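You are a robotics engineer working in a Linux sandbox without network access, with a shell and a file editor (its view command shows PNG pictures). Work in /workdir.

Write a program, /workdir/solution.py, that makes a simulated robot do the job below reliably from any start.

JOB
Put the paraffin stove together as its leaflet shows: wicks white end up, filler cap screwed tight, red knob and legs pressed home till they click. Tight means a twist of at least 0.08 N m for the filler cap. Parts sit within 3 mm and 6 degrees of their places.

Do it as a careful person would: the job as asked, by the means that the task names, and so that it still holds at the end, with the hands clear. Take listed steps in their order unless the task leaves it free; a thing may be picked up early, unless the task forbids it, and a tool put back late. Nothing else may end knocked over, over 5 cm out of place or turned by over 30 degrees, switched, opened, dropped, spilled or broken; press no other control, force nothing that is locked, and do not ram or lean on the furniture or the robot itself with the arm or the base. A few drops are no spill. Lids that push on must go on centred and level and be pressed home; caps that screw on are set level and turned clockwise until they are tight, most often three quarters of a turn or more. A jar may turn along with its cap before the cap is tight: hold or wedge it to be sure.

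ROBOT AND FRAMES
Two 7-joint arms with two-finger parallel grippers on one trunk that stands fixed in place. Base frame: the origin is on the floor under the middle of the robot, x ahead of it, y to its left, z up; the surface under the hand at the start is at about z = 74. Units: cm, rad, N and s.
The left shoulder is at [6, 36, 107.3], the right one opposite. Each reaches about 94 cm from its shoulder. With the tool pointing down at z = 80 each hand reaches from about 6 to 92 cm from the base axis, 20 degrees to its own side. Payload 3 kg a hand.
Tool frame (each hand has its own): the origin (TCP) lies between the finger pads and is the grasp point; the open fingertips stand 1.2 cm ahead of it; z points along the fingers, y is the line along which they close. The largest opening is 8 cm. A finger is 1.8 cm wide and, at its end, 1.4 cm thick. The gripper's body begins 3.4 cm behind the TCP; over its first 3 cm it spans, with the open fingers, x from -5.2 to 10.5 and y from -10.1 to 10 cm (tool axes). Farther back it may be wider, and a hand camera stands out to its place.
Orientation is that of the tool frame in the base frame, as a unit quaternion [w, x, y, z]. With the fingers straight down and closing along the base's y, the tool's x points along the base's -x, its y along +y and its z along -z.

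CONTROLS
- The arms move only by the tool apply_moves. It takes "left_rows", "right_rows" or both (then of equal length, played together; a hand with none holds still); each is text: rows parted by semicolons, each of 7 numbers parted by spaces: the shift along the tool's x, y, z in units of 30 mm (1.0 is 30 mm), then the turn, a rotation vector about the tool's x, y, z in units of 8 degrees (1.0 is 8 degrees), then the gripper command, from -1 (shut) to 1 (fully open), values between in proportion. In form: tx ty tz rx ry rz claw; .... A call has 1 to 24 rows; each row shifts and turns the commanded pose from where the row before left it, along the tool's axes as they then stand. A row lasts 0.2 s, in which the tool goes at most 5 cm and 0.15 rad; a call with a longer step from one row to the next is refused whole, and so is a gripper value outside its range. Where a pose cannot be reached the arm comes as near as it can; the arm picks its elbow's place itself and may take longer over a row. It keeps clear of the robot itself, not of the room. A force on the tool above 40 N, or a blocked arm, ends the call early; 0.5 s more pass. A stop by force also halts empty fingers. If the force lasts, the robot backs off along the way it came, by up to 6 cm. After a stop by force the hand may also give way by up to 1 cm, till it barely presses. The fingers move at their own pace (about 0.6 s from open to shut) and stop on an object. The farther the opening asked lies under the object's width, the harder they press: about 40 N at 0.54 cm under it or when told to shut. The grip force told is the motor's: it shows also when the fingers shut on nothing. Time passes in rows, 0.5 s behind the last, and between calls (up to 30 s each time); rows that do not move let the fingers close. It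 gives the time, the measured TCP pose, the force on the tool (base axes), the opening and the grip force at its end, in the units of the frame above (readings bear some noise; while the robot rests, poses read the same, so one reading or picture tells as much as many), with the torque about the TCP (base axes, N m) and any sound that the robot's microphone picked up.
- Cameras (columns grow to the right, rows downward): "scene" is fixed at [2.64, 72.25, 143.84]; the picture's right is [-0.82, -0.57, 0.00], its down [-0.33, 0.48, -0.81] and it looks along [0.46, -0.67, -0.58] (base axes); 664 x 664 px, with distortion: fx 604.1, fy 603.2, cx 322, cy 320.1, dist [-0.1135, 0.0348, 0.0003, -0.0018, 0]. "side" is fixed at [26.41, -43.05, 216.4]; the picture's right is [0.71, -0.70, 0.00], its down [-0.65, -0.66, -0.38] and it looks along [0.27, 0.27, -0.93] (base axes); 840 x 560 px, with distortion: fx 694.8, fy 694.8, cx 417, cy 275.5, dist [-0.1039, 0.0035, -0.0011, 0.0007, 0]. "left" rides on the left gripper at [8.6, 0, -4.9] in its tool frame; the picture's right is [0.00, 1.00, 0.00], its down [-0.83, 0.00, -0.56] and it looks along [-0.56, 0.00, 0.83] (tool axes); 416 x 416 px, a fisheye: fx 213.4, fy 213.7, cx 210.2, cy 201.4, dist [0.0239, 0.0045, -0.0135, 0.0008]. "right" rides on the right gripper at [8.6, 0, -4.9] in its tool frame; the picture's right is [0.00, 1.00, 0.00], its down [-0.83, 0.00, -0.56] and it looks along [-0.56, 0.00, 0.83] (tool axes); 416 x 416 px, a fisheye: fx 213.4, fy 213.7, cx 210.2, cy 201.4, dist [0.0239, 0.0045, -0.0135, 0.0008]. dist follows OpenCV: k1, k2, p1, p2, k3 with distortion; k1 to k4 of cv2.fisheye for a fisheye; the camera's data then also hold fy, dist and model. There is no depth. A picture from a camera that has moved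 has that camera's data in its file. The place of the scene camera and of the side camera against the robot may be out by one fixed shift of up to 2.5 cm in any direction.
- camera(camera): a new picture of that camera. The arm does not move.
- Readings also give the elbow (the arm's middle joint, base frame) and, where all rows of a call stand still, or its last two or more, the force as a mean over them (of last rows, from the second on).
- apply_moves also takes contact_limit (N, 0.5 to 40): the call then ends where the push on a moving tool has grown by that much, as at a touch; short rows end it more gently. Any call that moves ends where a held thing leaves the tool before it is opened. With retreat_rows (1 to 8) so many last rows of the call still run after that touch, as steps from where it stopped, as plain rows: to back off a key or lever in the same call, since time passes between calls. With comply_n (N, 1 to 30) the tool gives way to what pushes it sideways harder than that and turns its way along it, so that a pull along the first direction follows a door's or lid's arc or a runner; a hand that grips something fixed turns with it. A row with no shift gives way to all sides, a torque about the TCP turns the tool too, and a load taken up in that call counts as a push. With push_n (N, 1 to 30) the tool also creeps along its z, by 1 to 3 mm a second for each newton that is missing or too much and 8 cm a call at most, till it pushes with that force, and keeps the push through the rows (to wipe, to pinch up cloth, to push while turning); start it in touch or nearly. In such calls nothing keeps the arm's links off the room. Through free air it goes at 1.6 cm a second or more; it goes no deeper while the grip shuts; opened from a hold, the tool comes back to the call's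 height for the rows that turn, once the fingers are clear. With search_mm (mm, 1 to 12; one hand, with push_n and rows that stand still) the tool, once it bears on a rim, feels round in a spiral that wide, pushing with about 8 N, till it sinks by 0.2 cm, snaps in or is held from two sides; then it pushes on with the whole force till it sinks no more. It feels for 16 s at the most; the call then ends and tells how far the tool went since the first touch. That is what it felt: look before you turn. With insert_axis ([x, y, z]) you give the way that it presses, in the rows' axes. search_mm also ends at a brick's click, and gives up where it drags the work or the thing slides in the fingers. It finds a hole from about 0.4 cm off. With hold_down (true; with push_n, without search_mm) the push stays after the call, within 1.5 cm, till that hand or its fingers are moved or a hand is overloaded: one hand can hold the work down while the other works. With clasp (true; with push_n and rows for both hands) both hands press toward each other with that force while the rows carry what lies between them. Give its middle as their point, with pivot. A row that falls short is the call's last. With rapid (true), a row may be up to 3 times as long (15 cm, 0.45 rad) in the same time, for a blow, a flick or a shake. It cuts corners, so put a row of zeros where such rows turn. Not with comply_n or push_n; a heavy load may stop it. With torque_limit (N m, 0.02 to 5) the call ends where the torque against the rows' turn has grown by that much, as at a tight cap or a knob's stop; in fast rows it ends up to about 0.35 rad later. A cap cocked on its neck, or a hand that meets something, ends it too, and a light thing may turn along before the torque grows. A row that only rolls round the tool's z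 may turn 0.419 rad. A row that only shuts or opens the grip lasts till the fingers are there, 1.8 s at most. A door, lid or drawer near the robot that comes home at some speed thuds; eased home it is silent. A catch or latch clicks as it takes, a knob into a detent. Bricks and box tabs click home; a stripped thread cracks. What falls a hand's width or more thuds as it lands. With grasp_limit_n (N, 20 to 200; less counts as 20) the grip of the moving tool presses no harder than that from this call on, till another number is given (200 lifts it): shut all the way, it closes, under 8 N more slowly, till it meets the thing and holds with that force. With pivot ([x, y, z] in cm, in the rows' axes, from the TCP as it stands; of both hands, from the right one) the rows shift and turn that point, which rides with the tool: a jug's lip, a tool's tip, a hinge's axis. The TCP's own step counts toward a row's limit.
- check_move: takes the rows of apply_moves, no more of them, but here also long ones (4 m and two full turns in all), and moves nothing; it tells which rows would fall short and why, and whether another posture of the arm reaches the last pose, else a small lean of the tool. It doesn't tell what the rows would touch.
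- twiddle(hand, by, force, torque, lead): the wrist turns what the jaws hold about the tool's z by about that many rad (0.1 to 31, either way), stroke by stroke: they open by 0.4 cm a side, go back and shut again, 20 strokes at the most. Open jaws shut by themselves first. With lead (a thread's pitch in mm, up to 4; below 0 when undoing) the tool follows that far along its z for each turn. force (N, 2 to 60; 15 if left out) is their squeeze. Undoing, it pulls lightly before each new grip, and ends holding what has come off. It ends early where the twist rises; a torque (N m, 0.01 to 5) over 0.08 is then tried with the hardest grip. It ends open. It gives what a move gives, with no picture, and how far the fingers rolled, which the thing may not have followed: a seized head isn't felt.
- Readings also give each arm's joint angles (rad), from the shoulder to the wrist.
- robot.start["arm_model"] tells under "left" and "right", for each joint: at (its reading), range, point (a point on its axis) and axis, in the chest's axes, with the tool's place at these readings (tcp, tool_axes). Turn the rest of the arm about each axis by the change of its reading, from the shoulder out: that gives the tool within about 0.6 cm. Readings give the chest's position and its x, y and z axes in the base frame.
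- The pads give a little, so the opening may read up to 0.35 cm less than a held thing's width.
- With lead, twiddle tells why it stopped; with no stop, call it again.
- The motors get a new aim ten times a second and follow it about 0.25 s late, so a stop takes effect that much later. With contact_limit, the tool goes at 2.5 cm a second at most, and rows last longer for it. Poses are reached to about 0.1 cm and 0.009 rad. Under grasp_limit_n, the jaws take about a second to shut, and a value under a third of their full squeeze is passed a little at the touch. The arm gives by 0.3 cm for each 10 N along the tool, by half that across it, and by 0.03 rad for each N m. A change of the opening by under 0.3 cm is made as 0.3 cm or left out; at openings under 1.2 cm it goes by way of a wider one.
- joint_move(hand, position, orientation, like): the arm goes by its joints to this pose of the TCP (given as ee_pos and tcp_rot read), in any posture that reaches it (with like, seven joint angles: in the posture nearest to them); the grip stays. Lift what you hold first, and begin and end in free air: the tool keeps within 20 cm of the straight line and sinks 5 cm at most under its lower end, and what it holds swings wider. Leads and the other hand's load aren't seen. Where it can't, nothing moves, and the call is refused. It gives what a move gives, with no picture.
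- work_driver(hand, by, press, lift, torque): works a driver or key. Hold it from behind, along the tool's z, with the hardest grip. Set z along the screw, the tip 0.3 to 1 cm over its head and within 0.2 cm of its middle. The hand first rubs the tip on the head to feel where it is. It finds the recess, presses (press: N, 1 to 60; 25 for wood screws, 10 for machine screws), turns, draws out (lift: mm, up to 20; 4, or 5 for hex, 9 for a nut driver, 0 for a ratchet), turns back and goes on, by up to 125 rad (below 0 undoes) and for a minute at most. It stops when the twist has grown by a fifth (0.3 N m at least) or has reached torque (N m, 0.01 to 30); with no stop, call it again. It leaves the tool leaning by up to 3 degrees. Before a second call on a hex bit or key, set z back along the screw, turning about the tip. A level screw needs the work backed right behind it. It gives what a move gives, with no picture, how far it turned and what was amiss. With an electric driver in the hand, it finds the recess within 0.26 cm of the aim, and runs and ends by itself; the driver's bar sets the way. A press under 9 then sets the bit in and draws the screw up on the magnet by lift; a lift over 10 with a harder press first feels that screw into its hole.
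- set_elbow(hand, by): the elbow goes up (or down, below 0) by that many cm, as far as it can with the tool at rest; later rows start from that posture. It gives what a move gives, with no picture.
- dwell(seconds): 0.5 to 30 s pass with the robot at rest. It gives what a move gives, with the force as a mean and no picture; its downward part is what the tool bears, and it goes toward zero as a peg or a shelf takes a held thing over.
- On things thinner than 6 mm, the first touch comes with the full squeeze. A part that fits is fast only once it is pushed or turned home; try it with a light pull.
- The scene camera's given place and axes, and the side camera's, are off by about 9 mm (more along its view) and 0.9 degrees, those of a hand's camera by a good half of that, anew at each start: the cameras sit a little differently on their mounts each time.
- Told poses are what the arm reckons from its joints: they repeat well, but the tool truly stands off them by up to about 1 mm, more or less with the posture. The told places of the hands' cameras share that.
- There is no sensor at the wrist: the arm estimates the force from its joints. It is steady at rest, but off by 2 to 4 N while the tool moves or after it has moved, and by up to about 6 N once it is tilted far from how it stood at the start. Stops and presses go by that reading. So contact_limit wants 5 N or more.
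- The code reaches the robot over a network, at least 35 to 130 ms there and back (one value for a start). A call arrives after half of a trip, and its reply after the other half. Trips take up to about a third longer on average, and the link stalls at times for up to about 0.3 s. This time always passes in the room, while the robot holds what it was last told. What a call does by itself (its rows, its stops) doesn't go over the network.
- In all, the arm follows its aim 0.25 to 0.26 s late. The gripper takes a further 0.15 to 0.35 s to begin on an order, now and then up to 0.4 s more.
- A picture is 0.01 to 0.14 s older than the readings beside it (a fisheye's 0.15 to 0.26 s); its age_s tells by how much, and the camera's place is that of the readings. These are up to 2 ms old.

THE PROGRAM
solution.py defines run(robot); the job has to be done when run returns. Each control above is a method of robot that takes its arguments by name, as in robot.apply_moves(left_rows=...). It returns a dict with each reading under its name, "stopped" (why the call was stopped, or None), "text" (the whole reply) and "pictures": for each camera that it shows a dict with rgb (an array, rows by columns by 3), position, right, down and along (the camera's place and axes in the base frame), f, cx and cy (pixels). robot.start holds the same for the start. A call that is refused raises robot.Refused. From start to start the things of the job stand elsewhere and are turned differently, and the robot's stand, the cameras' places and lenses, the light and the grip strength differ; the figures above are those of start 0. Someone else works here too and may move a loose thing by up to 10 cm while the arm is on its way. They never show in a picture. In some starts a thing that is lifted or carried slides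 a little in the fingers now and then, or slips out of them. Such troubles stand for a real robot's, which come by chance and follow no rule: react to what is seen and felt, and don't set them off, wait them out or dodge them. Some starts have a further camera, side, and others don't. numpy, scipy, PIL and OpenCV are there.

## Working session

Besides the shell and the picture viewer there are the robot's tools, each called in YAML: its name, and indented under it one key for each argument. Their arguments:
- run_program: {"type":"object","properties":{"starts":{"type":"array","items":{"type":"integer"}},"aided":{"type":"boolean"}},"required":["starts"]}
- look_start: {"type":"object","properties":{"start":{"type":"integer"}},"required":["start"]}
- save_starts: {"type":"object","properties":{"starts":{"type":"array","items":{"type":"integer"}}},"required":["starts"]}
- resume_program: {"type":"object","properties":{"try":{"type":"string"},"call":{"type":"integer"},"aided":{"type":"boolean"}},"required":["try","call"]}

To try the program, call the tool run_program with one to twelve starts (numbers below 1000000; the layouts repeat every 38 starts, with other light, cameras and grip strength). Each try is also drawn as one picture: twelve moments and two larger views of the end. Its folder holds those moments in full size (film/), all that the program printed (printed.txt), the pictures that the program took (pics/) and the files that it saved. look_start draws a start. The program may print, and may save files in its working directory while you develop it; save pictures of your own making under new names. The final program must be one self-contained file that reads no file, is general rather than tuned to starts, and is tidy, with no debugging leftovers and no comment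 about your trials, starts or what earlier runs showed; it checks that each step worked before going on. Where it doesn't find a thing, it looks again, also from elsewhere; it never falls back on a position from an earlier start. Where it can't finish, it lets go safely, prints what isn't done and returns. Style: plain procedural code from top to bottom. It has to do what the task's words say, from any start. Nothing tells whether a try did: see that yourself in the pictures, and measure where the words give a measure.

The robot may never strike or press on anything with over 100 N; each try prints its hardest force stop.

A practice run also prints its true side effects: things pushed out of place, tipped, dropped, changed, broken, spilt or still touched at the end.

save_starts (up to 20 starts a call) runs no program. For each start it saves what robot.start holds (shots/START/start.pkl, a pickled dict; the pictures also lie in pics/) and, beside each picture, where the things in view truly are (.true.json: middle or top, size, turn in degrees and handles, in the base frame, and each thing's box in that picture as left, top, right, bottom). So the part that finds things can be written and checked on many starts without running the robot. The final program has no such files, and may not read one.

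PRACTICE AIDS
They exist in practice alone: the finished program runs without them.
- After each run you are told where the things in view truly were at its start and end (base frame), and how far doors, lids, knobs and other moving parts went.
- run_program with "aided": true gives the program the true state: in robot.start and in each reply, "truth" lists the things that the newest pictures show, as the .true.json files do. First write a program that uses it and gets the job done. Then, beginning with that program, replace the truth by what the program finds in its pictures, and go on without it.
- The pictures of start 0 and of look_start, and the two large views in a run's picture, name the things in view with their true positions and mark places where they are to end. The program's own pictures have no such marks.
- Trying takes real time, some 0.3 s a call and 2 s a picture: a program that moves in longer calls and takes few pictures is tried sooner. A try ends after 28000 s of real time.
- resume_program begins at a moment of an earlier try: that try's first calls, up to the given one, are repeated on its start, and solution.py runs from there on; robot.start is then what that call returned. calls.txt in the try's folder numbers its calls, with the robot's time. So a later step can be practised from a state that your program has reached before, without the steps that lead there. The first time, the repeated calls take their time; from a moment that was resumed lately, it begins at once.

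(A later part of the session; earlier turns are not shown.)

run_program:
  starts: [2001,2002,2003,2004,2005,2006,2007,2008,2009,2010,2011,2012]

```text
start 2001: the program ran to its end; ended at 1472 s after 697 calls; force stops 0; side effects: none; picture: runs/055_start2001/film.png
truly, at the start (base frame, cm): stove tank middle [59.1, 8.2, 79.1], turned -94.0 degrees; wick middle [48.8, -8.6, 77.5], turned -94.0 degrees; wick middle [48.5, -12.6, 77.5], turned -94.0 degrees; wick middle [48.2, -16.6, 77.5], turned -94.0 degrees; wick middle [47.9, -20.6, 77.5], turned -94.0 degrees; wick middle [53.8, -9.0, 77.5], turned -94.0 degrees; wick middle [53.5, -13.0, 77.5], turned -94.0 degrees; wick middle [53.2, -17.0, 77.5], turned -94.0 degrees; heat shield middle [67.3, -29.0, 80.0], turned 92.0 degrees; wick middle [52.9, -21.0, 77.5], turned -94.0 degrees; inner flame sleeve middle [44.4, -25.9, 79.5], turned 99.0 degrees; outer flame sleeve middle [71.2, -11.3, 79.3], turned -94.0 degrees; pan support middle [72.4, 38.3, 76.6], turned -59.0 degrees; stove leg middle [53.1, 42.2, 81.5], turned -94.0 degrees; stove leg middle [52.7, 36.7, 81.5], turned -94.0 degrees; filler cap middle [47.7, 47.6, 75.5], turned -53.0 degrees
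truly, at the end (base frame, cm): stove tank middle [59.1, 8.1, 79.1], turned -94.0 degrees; wick middle [57.9, 11.9, 83.9], turned -34.0 degrees; wick middle [55.7, 9.9, 83.9], turned -105.0 degrees; wick middle [55.5, 6.9, 83.9], turned -69.0 degrees; wick middle [57.4, 4.7, 83.9], turned -15.0 degrees; wick middle [60.9, 11.6, 83.9], turned -80.0 degrees; wick middle [62.9, 9.3, 83.9], turned -82.0 degrees; wick middle [62.7, 6.4, 83.9], turned -90.0 degrees; heat shield middle [59.1, 8.1, 86.3], turned 112.0 degrees; wick middle [60.4, 4.4, 83.9], turned -23.0 degrees; inner flame sleeve middle [59.2, 8.1, 85.9], turned 119.0 degrees; outer flame sleeve middle [59.2, 8.1, 85.7], turned -89.0 degrees; pan support middle [59.1, 8.1, 92.9], turned -94.0 degrees; stove leg middle [50.0, 8.8, 86.7], turned -47.0 degrees; stove leg middle [64.3, 15.7, 86.7], turned -153.0 degrees; filler cap middle [52.0, 0.8, 81.3], turned -163.0 degrees
Trying again: the red knob is not where it was
The stove is put together.

start 2002: the program ran to its end; ended at 1273 s after 614 calls; force stops 0; side effects: none; picture: runs/055_start2002/film.png
truly, at the start (base frame, cm): stove tank middle [54.5, 7.3, 79.1], turned -90.0 degrees; wick middle [45.6, -10.3, 77.5], turned -90.0 degrees; wick middle [45.6, -14.3, 77.5], turned -90.0 degrees; wick middle [45.7, -18.3, 77.5], turned -90.0 degrees; wick middle [45.7, -22.3, 77.5], turned -90.0 degrees; wick middle [50.6, -10.3, 77.5], turned -90.0 degrees; wick middle [50.6, -14.3, 77.5], turned -90.0 degrees; wick middle [50.7, -18.3, 77.5], turned -90.0 degrees; heat shield middle [71.4, -34.0, 79.6], turned -166.0 degrees; wick middle [50.7, -22.3, 77.5], turned -90.0 degrees; inner flame sleeve middle [47.9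, -41.6, 76.8], turned 5.0 degrees; outer flame sleeve middle [76.0, -16.0, 79.1], turned -104.0 degrees; pan support middle [61.5, 42.0, 76.6], turned 89.0 degrees; stove leg middle [45.7, 40.7, 81.5], turned -90.0 degrees; stove leg middle [45.8, 35.2, 81.5], turned -90.0 degrees; filler cap middle [54.5, 24.4, 76.1], turned -12.0 degrees
truly, at the end (base frame, cm): stove tank middle [54.5, 7.2, 79.1], turned -90.0 degrees; wick middle [53.0, 10.8, 83.9], turned 17.0 degrees; wick middle [50.9, 8.7, 83.9], turned -63.0 degrees; wick middle [50.9, 5.7, 83.9], turned -73.0 degrees; wick middle [53.1, 3.6, 83.9], turned -24.0 degrees; wick middle [56.0, 10.8, 83.9], turned -79.0 degrees; wick middle [58.1, 8.7, 83.9], turned -75.0 degrees; wick middle [58.2, 5.7, 83.9], turned -74.0 degrees; heat shield middle [54.5, 7.2, 86.3], turned -141.0 degrees; wick middle [56.1, 3.6, 83.9], turned -71.0 degrees; inner flame sleeve middle [54.6, 7.2, 85.9], turned 20.0 degrees; outer flame sleeve middle [54.6, 7.2, 85.7], turned -84.0 degrees; pan support middle [54.5, 7.2, 92.9], turned 30.0 degrees; stove leg middle [45.3, 7.2, 86.7], turned -49.0 degrees; stove leg middle [59.1, 15.2, 86.7], turned -147.0 degrees; filler cap middle [48.0, -0.6, 81.4], turned -18.0 degrees
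The stove is put together.

start 2003: the program ran to its end; ended at 1246 s after 600 calls; force stops 0; side effects: none; picture: runs/055_start2003/film.png
truly, at the start (base frame, cm): stove tank middle [66.0, -0.7, 79.1], turned -93.0 degrees; wick middle [56.1, -17.7, 77.5], turned -93.0 degrees; wick middle [55.9, -21.7, 77.5], turned -93.0 degrees; wick middle [55.6, -25.7, 77.5], turned -93.0 degrees; wick middle [55.4, -29.7, 77.5], turned -93.0 degrees; wick middle [61.1, -18.0, 77.5], turned -93.0 degrees; wick middle [60.9, -22.0, 77.5], turned -93.0 degrees; wick middle [60.6, -26.0, 77.5], turned -93.0 degrees; heat shield middle [82.3, -43.6, 79.5], turned 2.0 degrees; wick middle [60.4, -30.0, 77.5], turned -93.0 degrees; inner flame sleeve middle [61.2, -39.0, 79.5], turned -41.0 degrees; outer flame sleeve middle [72.8, -24.3, 79.3], turned -168.0 degrees; pan support middle [81.2, 31.9, 76.6], turned -53.0 degrees; stove leg middle [59.4, 33.2, 81.5], turned -93.0 degrees; stove leg middle [59.1, 27.7, 81.5], turned -93.0 degrees; filler cap middle [53.2, 24.0, 75.5], turned -71.0 degrees
truly, at the end (base frame, cm): stove tank middle [66.1, -0.8, 79.1], turned -93.0 degrees; wick middle [64.8, 2.9, 83.9], turned -130.0 degrees; wick middle [62.5, 0.9, 83.9], turned -88.0 degrees; wick middle [62.4, -2.1, 83.9], turned -78.0 degrees; wick middle [64.4, -4.3, 83.9], turned -30.0 degrees; wick middle [67.8, 2.7, 83.9], turned -121.0 degrees; wick middle [69.8, 0.5, 83.9], turned -34.0 degrees; wick middle [69.6, -2.5, 83.9], turned -60.0 degrees; heat shield middle [66.1, -0.8, 86.3], turned 28.0 degrees; wick middle [67.4, -4.5, 83.9], turned -63.0 degrees; inner flame sleeve middle [66.1, -0.8, 85.9], turned -12.0 degrees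; outer flame sleeve middle [66.1, -0.8, 85.7], turned -158.0 degrees; pan support middle [66.1, -0.8, 92.9], turned -93.0 degrees; stove leg middle [56.9, -0.3, 86.7], turned -50.0 degrees; stove leg middle [71.1, 6.9, 86.7], turned -155.0 degrees; filler cap middle [59.1, -8.2, 81.4], turned 32.0 degrees
The stove is put together.

start 2004: the program ran to its end; ended at 1272 s after 627 calls; force stops 0; side effects: none; picture: runs/055_start2004/film.png
truly, at the start (base frame, cm): stove tank middle [60.2, 1.9, 79.1], turned -91.0 degrees; wick middle [51.0, -15.5, 77.5], turned -91.0 degrees; wick middle [51.0, -19.5, 77.5], turned -91.0 degrees; wick middle [50.9, -23.5, 77.5], turned -91.0 degrees; wick middle [50.9, -27.5, 77.5], turned -91.0 degrees; wick middle [56.0, -15.6, 77.5], turned -91.0 degrees; wick middle [56.0, -19.6, 77.5], turned -91.0 degrees; wick middle [55.9, -23.6, 77.5], turned -91.0 degrees; heat shield middle [75.5, -37.7, 79.8], turned 165.0 degrees; wick middle [55.9, -27.6, 77.5], turned -91.0 degrees; inner flame sleeve middle [54.5, -36.5, 79.5], turned -128.0 degrees; outer flame sleeve middle [82.0, -4.0, 79.0], turned 80.0 degrees; pan support middle [72.4, 39.2, 76.6], turned -122.0 degrees; stove leg middle [52.1, 35.5, 81.5], turned -91.0 degrees; stove leg middle [52.0, 30.0, 81.5], turned -91.0 degrees; filler cap middle [54.7, 20.2, 76.1], turned 115.0 degrees
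truly, at the end (base frame, cm): stove tank middle [60.2, 1.8, 79.1], turned -91.0 degrees; wick middle [58.8, 5.5, 83.9], turned -126.0 degrees; wick middle [56.6, 3.4, 83.9], turned -82.0 degrees; wick middle [56.6, 0.4, 83.9], turned -77.0 degrees; wick middle [58.7, -1.7, 83.9], turned -19.0 degrees; wick middle [61.8, 5.4, 83.9], turned -80.0 degrees; wick middle [63.8, 3.3, 83.9], turned -88.0 degrees; wick middle [63.9, 0.3, 83.9], turned -56.0 degrees; heat shield middle [60.2, 1.8, 86.3], turned 174.0 degrees; wick middle [61.7, -1.7, 83.9], turned -51.0 degrees; inner flame sleeve middle [60.3, 1.9, 85.9], turned -92.0 degrees; outer flame sleeve middle [60.3, 1.8, 85.7], turned 101.0 degrees; pan support middle [60.2, 1.9, 92.9], turned 149.0 degrees; stove leg middle [51.0, 1.9, 86.7], turned -43.0 degrees; stove leg middle [64.9, 9.8, 86.7], turned -151.0 degrees; filler cap middle [53.6, -5.9, 81.4], turned 49.0 degrees
Trying again: stopped in row 4 (right hand): the held thing left the tool; the commanded pose is now the measured one
The stove is put together.

start 2005: the program ran to its end; ended at 1216 s after 596 calls; force stops 0; side effects: none; picture: runs/055_start2005/film.png
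truly, at the start (base frame, cm): stove tank middle [58.4, 2.4, 79.1], turned -88.0 degrees; wick middle [40.7, -15.9, 77.5], turned -92.0 degrees; wick middle [40.5, -19.9, 77.5], turned -92.0 degrees; wick middle [40.4, -23.9, 77.5], turned -92.0 degrees; wick middle [40.3, -27.9, 77.5], turned -92.0 degrees; wick middle [45.7, -16.0, 77.5], turned -92.0 degrees; wick middle [45.5, -20.0, 77.5], turned -92.0 degrees; wick middle [45.4, -24.0, 77.5], turned -92.0 degrees; heat shield middle [64.6, -39.9, 79.7], turned 25.0 degrees; wick middle [45.3, -28.0, 77.5], turned -92.0 degrees; inner flame sleeve middle [45.9, -35.0, 79.5], turned -96.0 degrees; outer flame sleeve middle [63.1, -17.5, 79.3], turned -92.0 degrees; pan support middle [61.9, 39.6, 76.6], turned 171.0 degrees; stove leg middle [42.6, 35.1, 81.5], turned -92.0 degrees; stove leg middle [42.4, 29.6, 81.5], turned -92.0 degrees; filler cap middle [40.6, 9.7, 76.1], turned 79.0 degrees
truly, at the end (base frame, cm): stove tank middle [58.4, 2.4, 79.1], turned -88.0 degrees; wick middle [56.8, 6.0, 83.9], turned -25.0 degrees; wick middle [54.7, 3.8, 83.9], turned -70.0 degrees; wick middle [54.8, 0.8, 83.9], turned -61.0 degrees; wick middle [57.0, -1.2, 83.9], turned -43.0 degrees; wick middle [59.8, 6.1, 83.9], turned -83.0 degrees; wick middle [61.9, 4.0, 83.9], turned -66.0 degrees; wick middle [62.0, 1.1, 83.9], turned -64.0 degrees; heat shield middle [58.3, 2.4, 86.3], turned 60.0 degrees; wick middle [59.9, -1.1, 83.9], turned -116.0 degrees; inner flame sleeve middle [58.4, 2.4, 85.9], turned -59.0 degrees; outer flame sleeve middle [58.4, 2.4, 85.7], turned -83.0 degrees; pan support middle [58.4, 2.4, 92.9], turned 152.0 degrees; stove leg middle [49.2, 2.2, 86.7], turned -50.0 degrees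; stove leg middle [62.7, 10.5, 86.7], turned -140.0 degrees; filler cap middle [52.0, -5.6, 81.4], turned 145.0 degrees
The stove is put together.

start 2006: the program ran to its end; ended at 1285 s after 618 calls; force stops 0; side effects: none; picture: runs/055_start2006/film.png
truly, at the start (base frame, cm): stove tank middle [55.2, 6.3, 79.1], turned -90.0 degrees; wick middle [46.2, -11.2, 77.5], turned -90.0 degrees; wick middle [46.3, -15.2, 77.5], turned -90.0 degrees; wick middle [46.3, -19.2, 77.5], turned -90.0 degrees; wick middle [46.3, -23.2, 77.5], turned -90.0 degrees; wick middle [51.2, -11.2, 77.5], turned -90.0 degrees; wick middle [51.3, -15.2, 77.5], turned -90.0 degrees; wick middle [51.3, -19.2, 77.5], turned -90.0 degrees; heat shield middle [67.4, -24.7, 80.0], turned 77.0 degrees; wick middle [51.3, -23.2, 77.5], turned -90.0 degrees; inner flame sleeve middle [52.8, -30.8, 79.5], turned -34.0 degrees; outer flame sleeve middle [76.7, -6.7, 79.1], turned 70.0 degrees; pan support middle [68.2, 31.5, 76.6], turned -6.0 degrees; stove leg middle [46.5, 39.8, 81.5], turned -90.0 degrees; stove leg middle [46.5, 34.3, 81.5], turned -90.0 degrees; filler cap middle [40.9, 43.1, 75.6], turned 85.0 degrees
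truly, at the end (base frame, cm): stove tank middle [55.1, 6.3, 79.1], turned -90.0 degrees; wick middle [53.6, 9.9, 83.9], turned 15.0 degrees; wick middle [51.6, 7.8, 83.9], turned -78.0 degrees; wick middle [51.5, 4.8, 83.9], turned -66.0 degrees; wick middle [53.6, 2.7, 83.9], turned -36.0 degrees; wick middle [56.6, 9.9, 83.9], turned -73.0 degrees; wick middle [58.7, 7.8, 83.9], turned -91.0 degrees; wick middle [58.7, 4.8, 83.9], turned -105.0 degrees; heat shield middle [55.1, 6.3, 86.3], turned 95.0 degrees; wick middle [56.6, 2.7, 83.9], turned 180.0 degrees; inner flame sleeve middle [55.2, 6.4, 85.9], turned 9.0 degrees; outer flame sleeve middle [55.2, 6.3, 85.7], turned 48.0 degrees; pan support middle [55.1, 6.2, 93.0], turned -90.0 degrees; stove leg middle [45.9, 6.3, 86.7], turned -48.0 degrees; stove leg middle [59.7, 14.3, 86.7], turned -152.0 degrees; filler cap middle [48.6, -1.5, 81.4], turned -120.0 degrees
The stove is put together.

start 2007: the program ran to its end; ended at 1269 s after 598 calls; force stops 0; side effects: none; picture: runs/055_start2007/film.png
truly, at the start (base frame, cm): stove tank middle [55.1, -5.2, 79.1], turned -93.0 degrees; wick middle [45.3, -22.3, 77.5], turned -93.0 degrees; wick middle [45.1, -26.3, 77.5], turned -93.0 degrees; wick middle [44.9, -30.3, 77.5], turned -93.0 degrees; wick middle [44.7, -34.3, 77.5], turned -93.0 degrees; wick middle [50.3, -22.5, 77.5], turned -93.0 degrees; wick middle [50.1, -26.5, 77.5], turned -93.0 degrees; wick middle [49.9, -30.5, 77.5], turned -93.0 degrees; heat shield middle [64.1, -46.0, 80.0], turned -150.0 degrees; wick middle [49.7, -34.5, 77.5], turned -93.0 degrees; inner flame sleeve middle [41.4, -45.2, 79.5], turned -46.0 degrees; outer flame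 sleeve middle [77.7, 3.2, 79.0], turned -77.0 degrees; pan support middle [61.9, 29.4, 76.6], turned 93.0 degrees; stove leg middle [48.3, 28.6, 81.5], turned -93.0 degrees; stove leg middle [48.0, 23.2, 81.5], turned -93.0 degrees; filler cap middle [44.0, 27.7, 76.1], turned 102.0 degrees
truly, at the end (base frame, cm): stove tank middle [55.1, -5.3, 79.1], turned -93.0 degrees; wick middle [53.8, -1.6, 83.9], turned 7.0 degrees; wick middle [51.6, -3.6, 83.9], turned -103.0 degrees; wick middle [51.5, -6.6, 83.9], turned -74.0 degrees; wick middle [53.5, -8.8, 83.9], turned 28.0 degrees; wick middle [56.8, -1.7, 83.9], turned -89.0 degrees; wick middle [58.8, -3.9, 83.9], turned -67.0 degrees; wick middle [58.7, -6.9, 83.9], turned -69.0 degrees; heat shield middle [55.1, -5.3, 86.3], turned -109.0 degrees; wick middle [56.4, -8.9, 83.9], turned -28.0 degrees; inner flame sleeve middle [55.2, -5.3, 85.9], turned 3.0 degrees; outer flame sleeve middle [55.2, -5.2, 85.7], turned -58.0 degrees; pan support middle [55.1, -5.3, 93.0], turned 27.0 degrees; stove leg middle [45.9, -4.8, 86.7], turned -55.0 degrees; stove leg middle [60.1, 2.5, 86.7], turned -140.0 degrees; filler cap middle [48.2, -12.7, 81.4], turned 168.0 degrees
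The stove is put together.

start 2008: the program ran to its end; ended at 1296 s after 617 calls; force stops 0; side effects: none; picture: runs/055_start2008/film.png
truly, at the start (base frame, cm): stove tank middle [71.9, -0.7, 79.1], turned -7.0 degrees; wick middle [52.3, -19.6, 77.5], turned -92.0 degrees; wick middle [52.1, -23.6, 77.5], turned -92.0 degrees; wick middle [51.9, -27.6, 77.5], turned -92.0 degrees; wick middle [51.8, -31.6, 77.5], turned -92.0 degrees; wick middle [57.3, -19.8, 77.5], turned -92.0 degrees; wick middle [57.1, -23.8, 77.5], turned -92.0 degrees; wick middle [56.9, -27.8, 77.5], turned -92.0 degrees; heat shield middle [76.1, -42.3, 79.8], turned 30.0 degrees; wick middle [56.8, -31.8, 77.5], turned -92.0 degrees; inner flame sleeve middle [57.1, -40.5, 79.5], turned -112.0 degrees; outer flame sleeve middle [74.7, -21.6, 79.3], turned -92.0 degrees; pan support middle [72.6, 34.1, 76.6], turned 62.0 degrees; stove leg middle [54.9, 31.3, 81.5], turned -92.0 degrees; stove leg middle [54.7, 25.8, 81.5], turned -92.0 degrees; filler cap middle [48.6, 17.6, 75.5], turned -177.0 degrees
truly, at the end (base frame, cm): stove tank middle [72.0, -0.7, 79.1], turned -7.0 degrees; wick middle [70.9, 3.1, 83.9], turned -127.0 degrees; wick middle [68.6, 1.3, 83.9], turned -105.0 degrees; wick middle [68.2, -1.7, 83.9], turned -78.0 degrees; wick middle [70.0, -4.1, 83.9], turned -32.0 degrees; wick middle [73.9, 2.7, 83.9], turned -80.0 degrees; wick middle [75.7, 0.3, 83.9], turned -61.0 degrees; wick middle [75.4, -2.6, 83.9], turned -75.0 degrees; heat shield middle [71.9, -0.7, 86.3], turned 52.0 degrees; wick middle [73.0, -4.4, 83.9], turned 33.0 degrees; inner flame sleeve middle [72.0, -0.7, 85.9], turned -80.0 degrees; outer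 flame sleeve middle [72.0, -0.7, 85.7], turned -88.0 degrees; pan support middle [72.0, -0.7, 92.9], turned -7.0 degrees; stove leg middle [64.6, 4.8, 86.7], turned -92.0 degrees; stove leg middle [80.4, 2.9, 86.7], turned 161.0 degrees; filler cap middle [78.9, -8.1, 81.3], turned 9.0 degrees
The stove is put together.

start 2009: the program ran to its end; ended at 1395 s after 654 calls; force stops 0; side effects: none; picture: runs/055_start2009/film.png
truly, at the start (base frame, cm): stove tank middle [51.7, -0.8, 79.1], turned -93.0 degrees; wick middle [41.7, -17.8, 77.5], turned -93.0 degrees; wick middle [41.5, -21.8, 77.5], turned -93.0 degrees; wick middle [41.3, -25.8, 77.5], turned -93.0 degrees; wick middle [41.1, -29.8, 77.5], turned -93.0 degrees; wick middle [46.7, -18.1, 77.5], turned -93.0 degrees; wick middle [46.5, -22.1, 77.5], turned -93.0 degrees; wick middle [46.3, -26.1, 77.5], turned -93.0 degrees; heat shield middle [61.8, -42.8, 80.0], turned 64.0 degrees; wick middle [46.1, -30.1, 77.5], turned -93.0 degrees; inner flame sleeve middle [38.2, -40.4, 79.5], turned 137.0 degrees; outer flame sleeve middle [69.5, -23.1, 79.3], turned 65.0 degrees; pan support middle [61.7, 32.3, 76.6], turned 88.0 degrees; stove leg middle [45.1, 33.1, 81.5], turned -93.0 degrees; stove leg middle [44.8, 27.6, 81.5], turned -93.0 degrees; filler cap middle [38.3, 15.6, 75.5], turned -64.0 degrees
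truly, at the end (base frame, cm): stove tank middle [51.6, -0.8, 79.1], turned -94.0 degrees; wick middle [50.4, 2.8, 83.9], turned 11.0 degrees; wick middle [48.1, 0.9, 83.9], turned -65.0 degrees; wick middle [47.9, -2.1, 83.9], turned -69.0 degrees; wick middle [49.9, -4.4, 83.9], turned -28.0 degrees; wick middle [53.3, 2.7, 83.9], turned -76.0 degrees; wick middle [55.3, 0.4, 83.9], turned -78.0 degrees; wick middle [55.1, -2.6, 83.9], turned -71.0 degrees; heat shield middle [51.6, -0.9, 86.3], turned 100.0 degrees; wick middle [52.8, -4.5, 83.9], turned -34.0 degrees; inner flame sleeve middle [51.7, -0.9, 85.9], turned -155.0 degrees; outer flame sleeve middle [51.6, -0.8, 85.7], turned 85.0 degrees; pan support middle [51.6, -0.9, 93.0], turned 27.0 degrees; stove leg middle [42.4, -0.2, 86.7], turned -55.0 degrees; stove leg middle [56.7, 6.8, 86.7], turned -153.0 degrees; filler cap middle [44.6, -8.2, 81.4], turned -17.0 degrees
The stove is put together.

start 2010: the program ran to its end; ended at 1333 s after 624 calls; force stops 0; side effects: none; picture: runs/055_start2010/film.png
truly, at the start (base frame, cm): stove tank middle [66.8, 7.2, 79.1], turned -88.0 degrees; wick middle [58.5, -10.6, 77.5], turned -88.0 degrees; wick middle [58.7, -14.6, 77.5], turned -88.0 degrees; wick middle [58.8, -18.6, 77.5], turned -88.0 degrees; wick middle [59.0, -22.6, 77.5], turned -88.0 degrees; wick middle [63.5, -10.4, 77.5], turned -88.0 degrees; wick middle [63.7, -14.4, 77.5], turned -88.0 degrees; wick middle [63.8, -18.4, 77.5], turned -88.0 degrees; heat shield middle [76.1, -32.0, 80.0], turned 159.0 degrees; wick middle [64.0, -22.4, 77.5], turned -88.0 degrees; inner flame sleeve middle [56.7, -31.3, 79.5], turned -111.0 degrees; outer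 flame sleeve middle [85.5, -11.9, 79.3], turned -86.0 degrees; pan support middle [81.4, 40.2, 76.6], turned 51.0 degrees; stove leg middle [57.0, 40.4, 81.5], turned -88.0 degrees; stove leg middle [57.2, 34.9, 81.5], turned -88.0 degrees; filler cap middle [63.5, 34.6, 76.1], turned 91.0 degrees
truly, at the end (base frame, cm): stove tank middle [66.8, 7.2, 79.1], turned -88.0 degrees; wick middle [65.2, 10.7, 83.9], turned -117.0 degrees; wick middle [63.2, 8.5, 83.9], turned -78.0 degrees; wick middle [63.3, 5.5, 83.9], turned -49.0 degrees; wick middle [65.5, 3.6, 83.9], turned 49.0 degrees; wick middle [68.2, 10.9, 83.9], turned -112.0 degrees; wick middle [70.4, 8.8, 83.9], turned -56.0 degrees; wick middle [70.5, 5.9, 83.9], turned -87.0 degrees; heat shield middle [66.8, 7.2, 86.3], turned -178.0 degrees; wick middle [68.5, 3.6, 83.9], turned -9.0 degrees; inner flame sleeve middle [66.9, 7.2, 85.9], turned -82.0 degrees; outer flame sleeve middle [66.9, 7.2, 85.7], turned -101.0 degrees; pan support middle [66.9, 7.2, 92.9], turned 32.0 degrees; stove leg middle [57.7, 6.8, 86.7], turned -43.0 degrees; stove leg middle [71.1, 15.3, 86.7], turned -148.0 degrees; filler cap middle [60.6, -0.9, 81.4], turned 169.0 degrees
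The stove is put together.

start 2011: the program ran to its end; ended at 1227 s after 596 calls; force stops 0; side effects: none; picture: runs/055_start2011/film.png
truly, at the start (base frame, cm): stove tank middle [49.7, 6.0, 79.1], turned -90.0 degrees; wick middle [40.7, -11.4, 77.5], turned -90.0 degrees; wick middle [40.7, -15.4, 77.5], turned -90.0 degrees; wick middle [40.6, -19.4, 77.5], turned -90.0 degrees; wick middle [40.6, -23.4, 77.5], turned -90.0 degrees; wick middle [45.7, -11.5, 77.5], turned -90.0 degrees; wick middle [45.7, -15.5, 77.5], turned -90.0 degrees; wick middle [45.6, -19.5, 77.5], turned -90.0 degrees; heat shield middle [62.1, -38.8, 79.7], turned 3.0 degrees; wick middle [45.6, -23.5, 77.5], turned -90.0 degrees; inner flame sleeve middle [40.0, -29.3, 79.5], turned -31.0 degrees; outer flame sleeve middle [69.0, -18.1, 79.3], turned -144.0 degrees; pan support middle [65.3, 32.9, 76.6], turned 99.0 degrees; stove leg middle [41.4, 39.6, 81.5], turned -90.0 degrees; stove leg middle [41.4, 34.1, 81.5], turned -90.0 degrees; filler cap middle [48.6, 21.3, 76.1], turned 166.0 degrees
truly, at the end (base frame, cm): stove tank middle [49.7, 6.0, 79.1], turned -91.0 degrees; wick middle [48.2, 9.6, 83.9], turned 17.0 degrees; wick middle [46.1, 7.5, 83.9], turned -46.0 degrees; wick middle [46.1, 4.5, 83.9], turned -67.0 degrees; wick middle [48.2, 2.4, 83.9], turned -10.0 degrees; wick middle [51.2, 9.6, 83.9], turned -80.0 degrees; wick middle [53.3, 7.5, 83.9], turned -70.0 degrees; wick middle [53.3, 4.5, 83.9], turned -75.0 degrees; heat shield middle [49.7, 6.0, 86.3], turned 37.0 degrees; wick middle [51.2, 2.4, 83.9], turned -132.0 degrees; inner flame sleeve middle [49.8, 6.0, 85.9], turned 34.0 degrees; outer flame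 sleeve middle [49.8, 6.0, 85.7], turned -124.0 degrees; pan support middle [49.7, 6.0, 92.9], turned 29.0 degrees; stove leg middle [40.5, 6.1, 86.7], turned -53.0 degrees; stove leg middle [54.4, 13.9, 86.7], turned -149.0 degrees; filler cap middle [43.1, -1.7, 81.4], turned 134.0 degrees
The stove is put together.

start 2012: the program ran to its end; ended at 1524 s after 704 calls; force stops 0; side effects: none; picture: runs/055_start2012/film.png
truly, at the start (base frame, cm): stove tank middle [52.9, -0.1, 79.1], turned -86.0 degrees; wick middle [45.0, -18.2, 77.5], turned -86.0 degrees; wick middle [45.3, -22.2, 77.5], turned -86.0 degrees; wick middle [45.5, -26.1, 77.5], turned -86.0 degrees; wick middle [45.8, -30.1, 77.5], turned -86.0 degrees; wick middle [50.0, -17.8, 77.5], turned -86.0 degrees; wick middle [50.3, -21.8, 77.5], turned -86.0 degrees; wick middle [50.5, -25.8, 77.5], turned -86.0 degrees; heat shield middle [67.8, -43.9, 79.8], turned 72.0 degrees; wick middle [50.8, -29.8, 77.5], turned -86.0 degrees; inner flame sleeve middle [45.1, -35.7, 79.5], turned 159.0 degrees; outer flame sleeve middle [59.7, -20.6, 79.3], turned 60.0 degrees; pan support middle [67.2, 29.3, 76.6], turned -159.0 degrees; stove leg middle [42.2, 32.8, 81.5], turned -86.0 degrees; stove leg middle [42.6, 27.3, 81.5], turned -86.0 degrees; filler cap middle [37.3, 19.2, 75.5], turned -64.0 degrees
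truly, at the end (base frame, cm): stove tank middle [52.9, -0.2, 79.1], turned -86.0 degrees; wick middle [51.2, 3.3, 83.9], turned 21.0 degrees; wick middle [49.2, 1.1, 83.9], turned -57.0 degrees; wick middle [49.4, -1.9, 83.9], turned -47.0 degrees; wick middle [51.7, -3.8, 83.9], turned -1.0 degrees; wick middle [54.2, 3.5, 83.9], turned -132.0 degrees; wick middle [56.4, 1.6, 83.9], turned 7.0 degrees; wick middle [56.6, -1.4, 83.9], turned -31.0 degrees; heat shield middle [52.9, -0.2, 86.3], turned 109.0 degrees; wick middle [54.7, -3.7, 83.9], turned 174.0 degrees; inner flame sleeve middle [53.0, -0.2, 85.9], turned -166.0 degrees; outer flame sleeve middle [52.9, -0.1, 85.7], turned 77.0 degrees; pan support middle [52.9, -0.2, 93.0], turned 154.0 degrees; stove leg middle [43.7, -0.8, 86.7], turned 157.0 degrees; stove leg middle [57.0, 8.1, 86.7], turned -137.0 degrees; filler cap middle [46.9, -8.4, 81.3], turned -53.0 degrees
Trying again: the filler cap is not where it was
The stove is put together.
```

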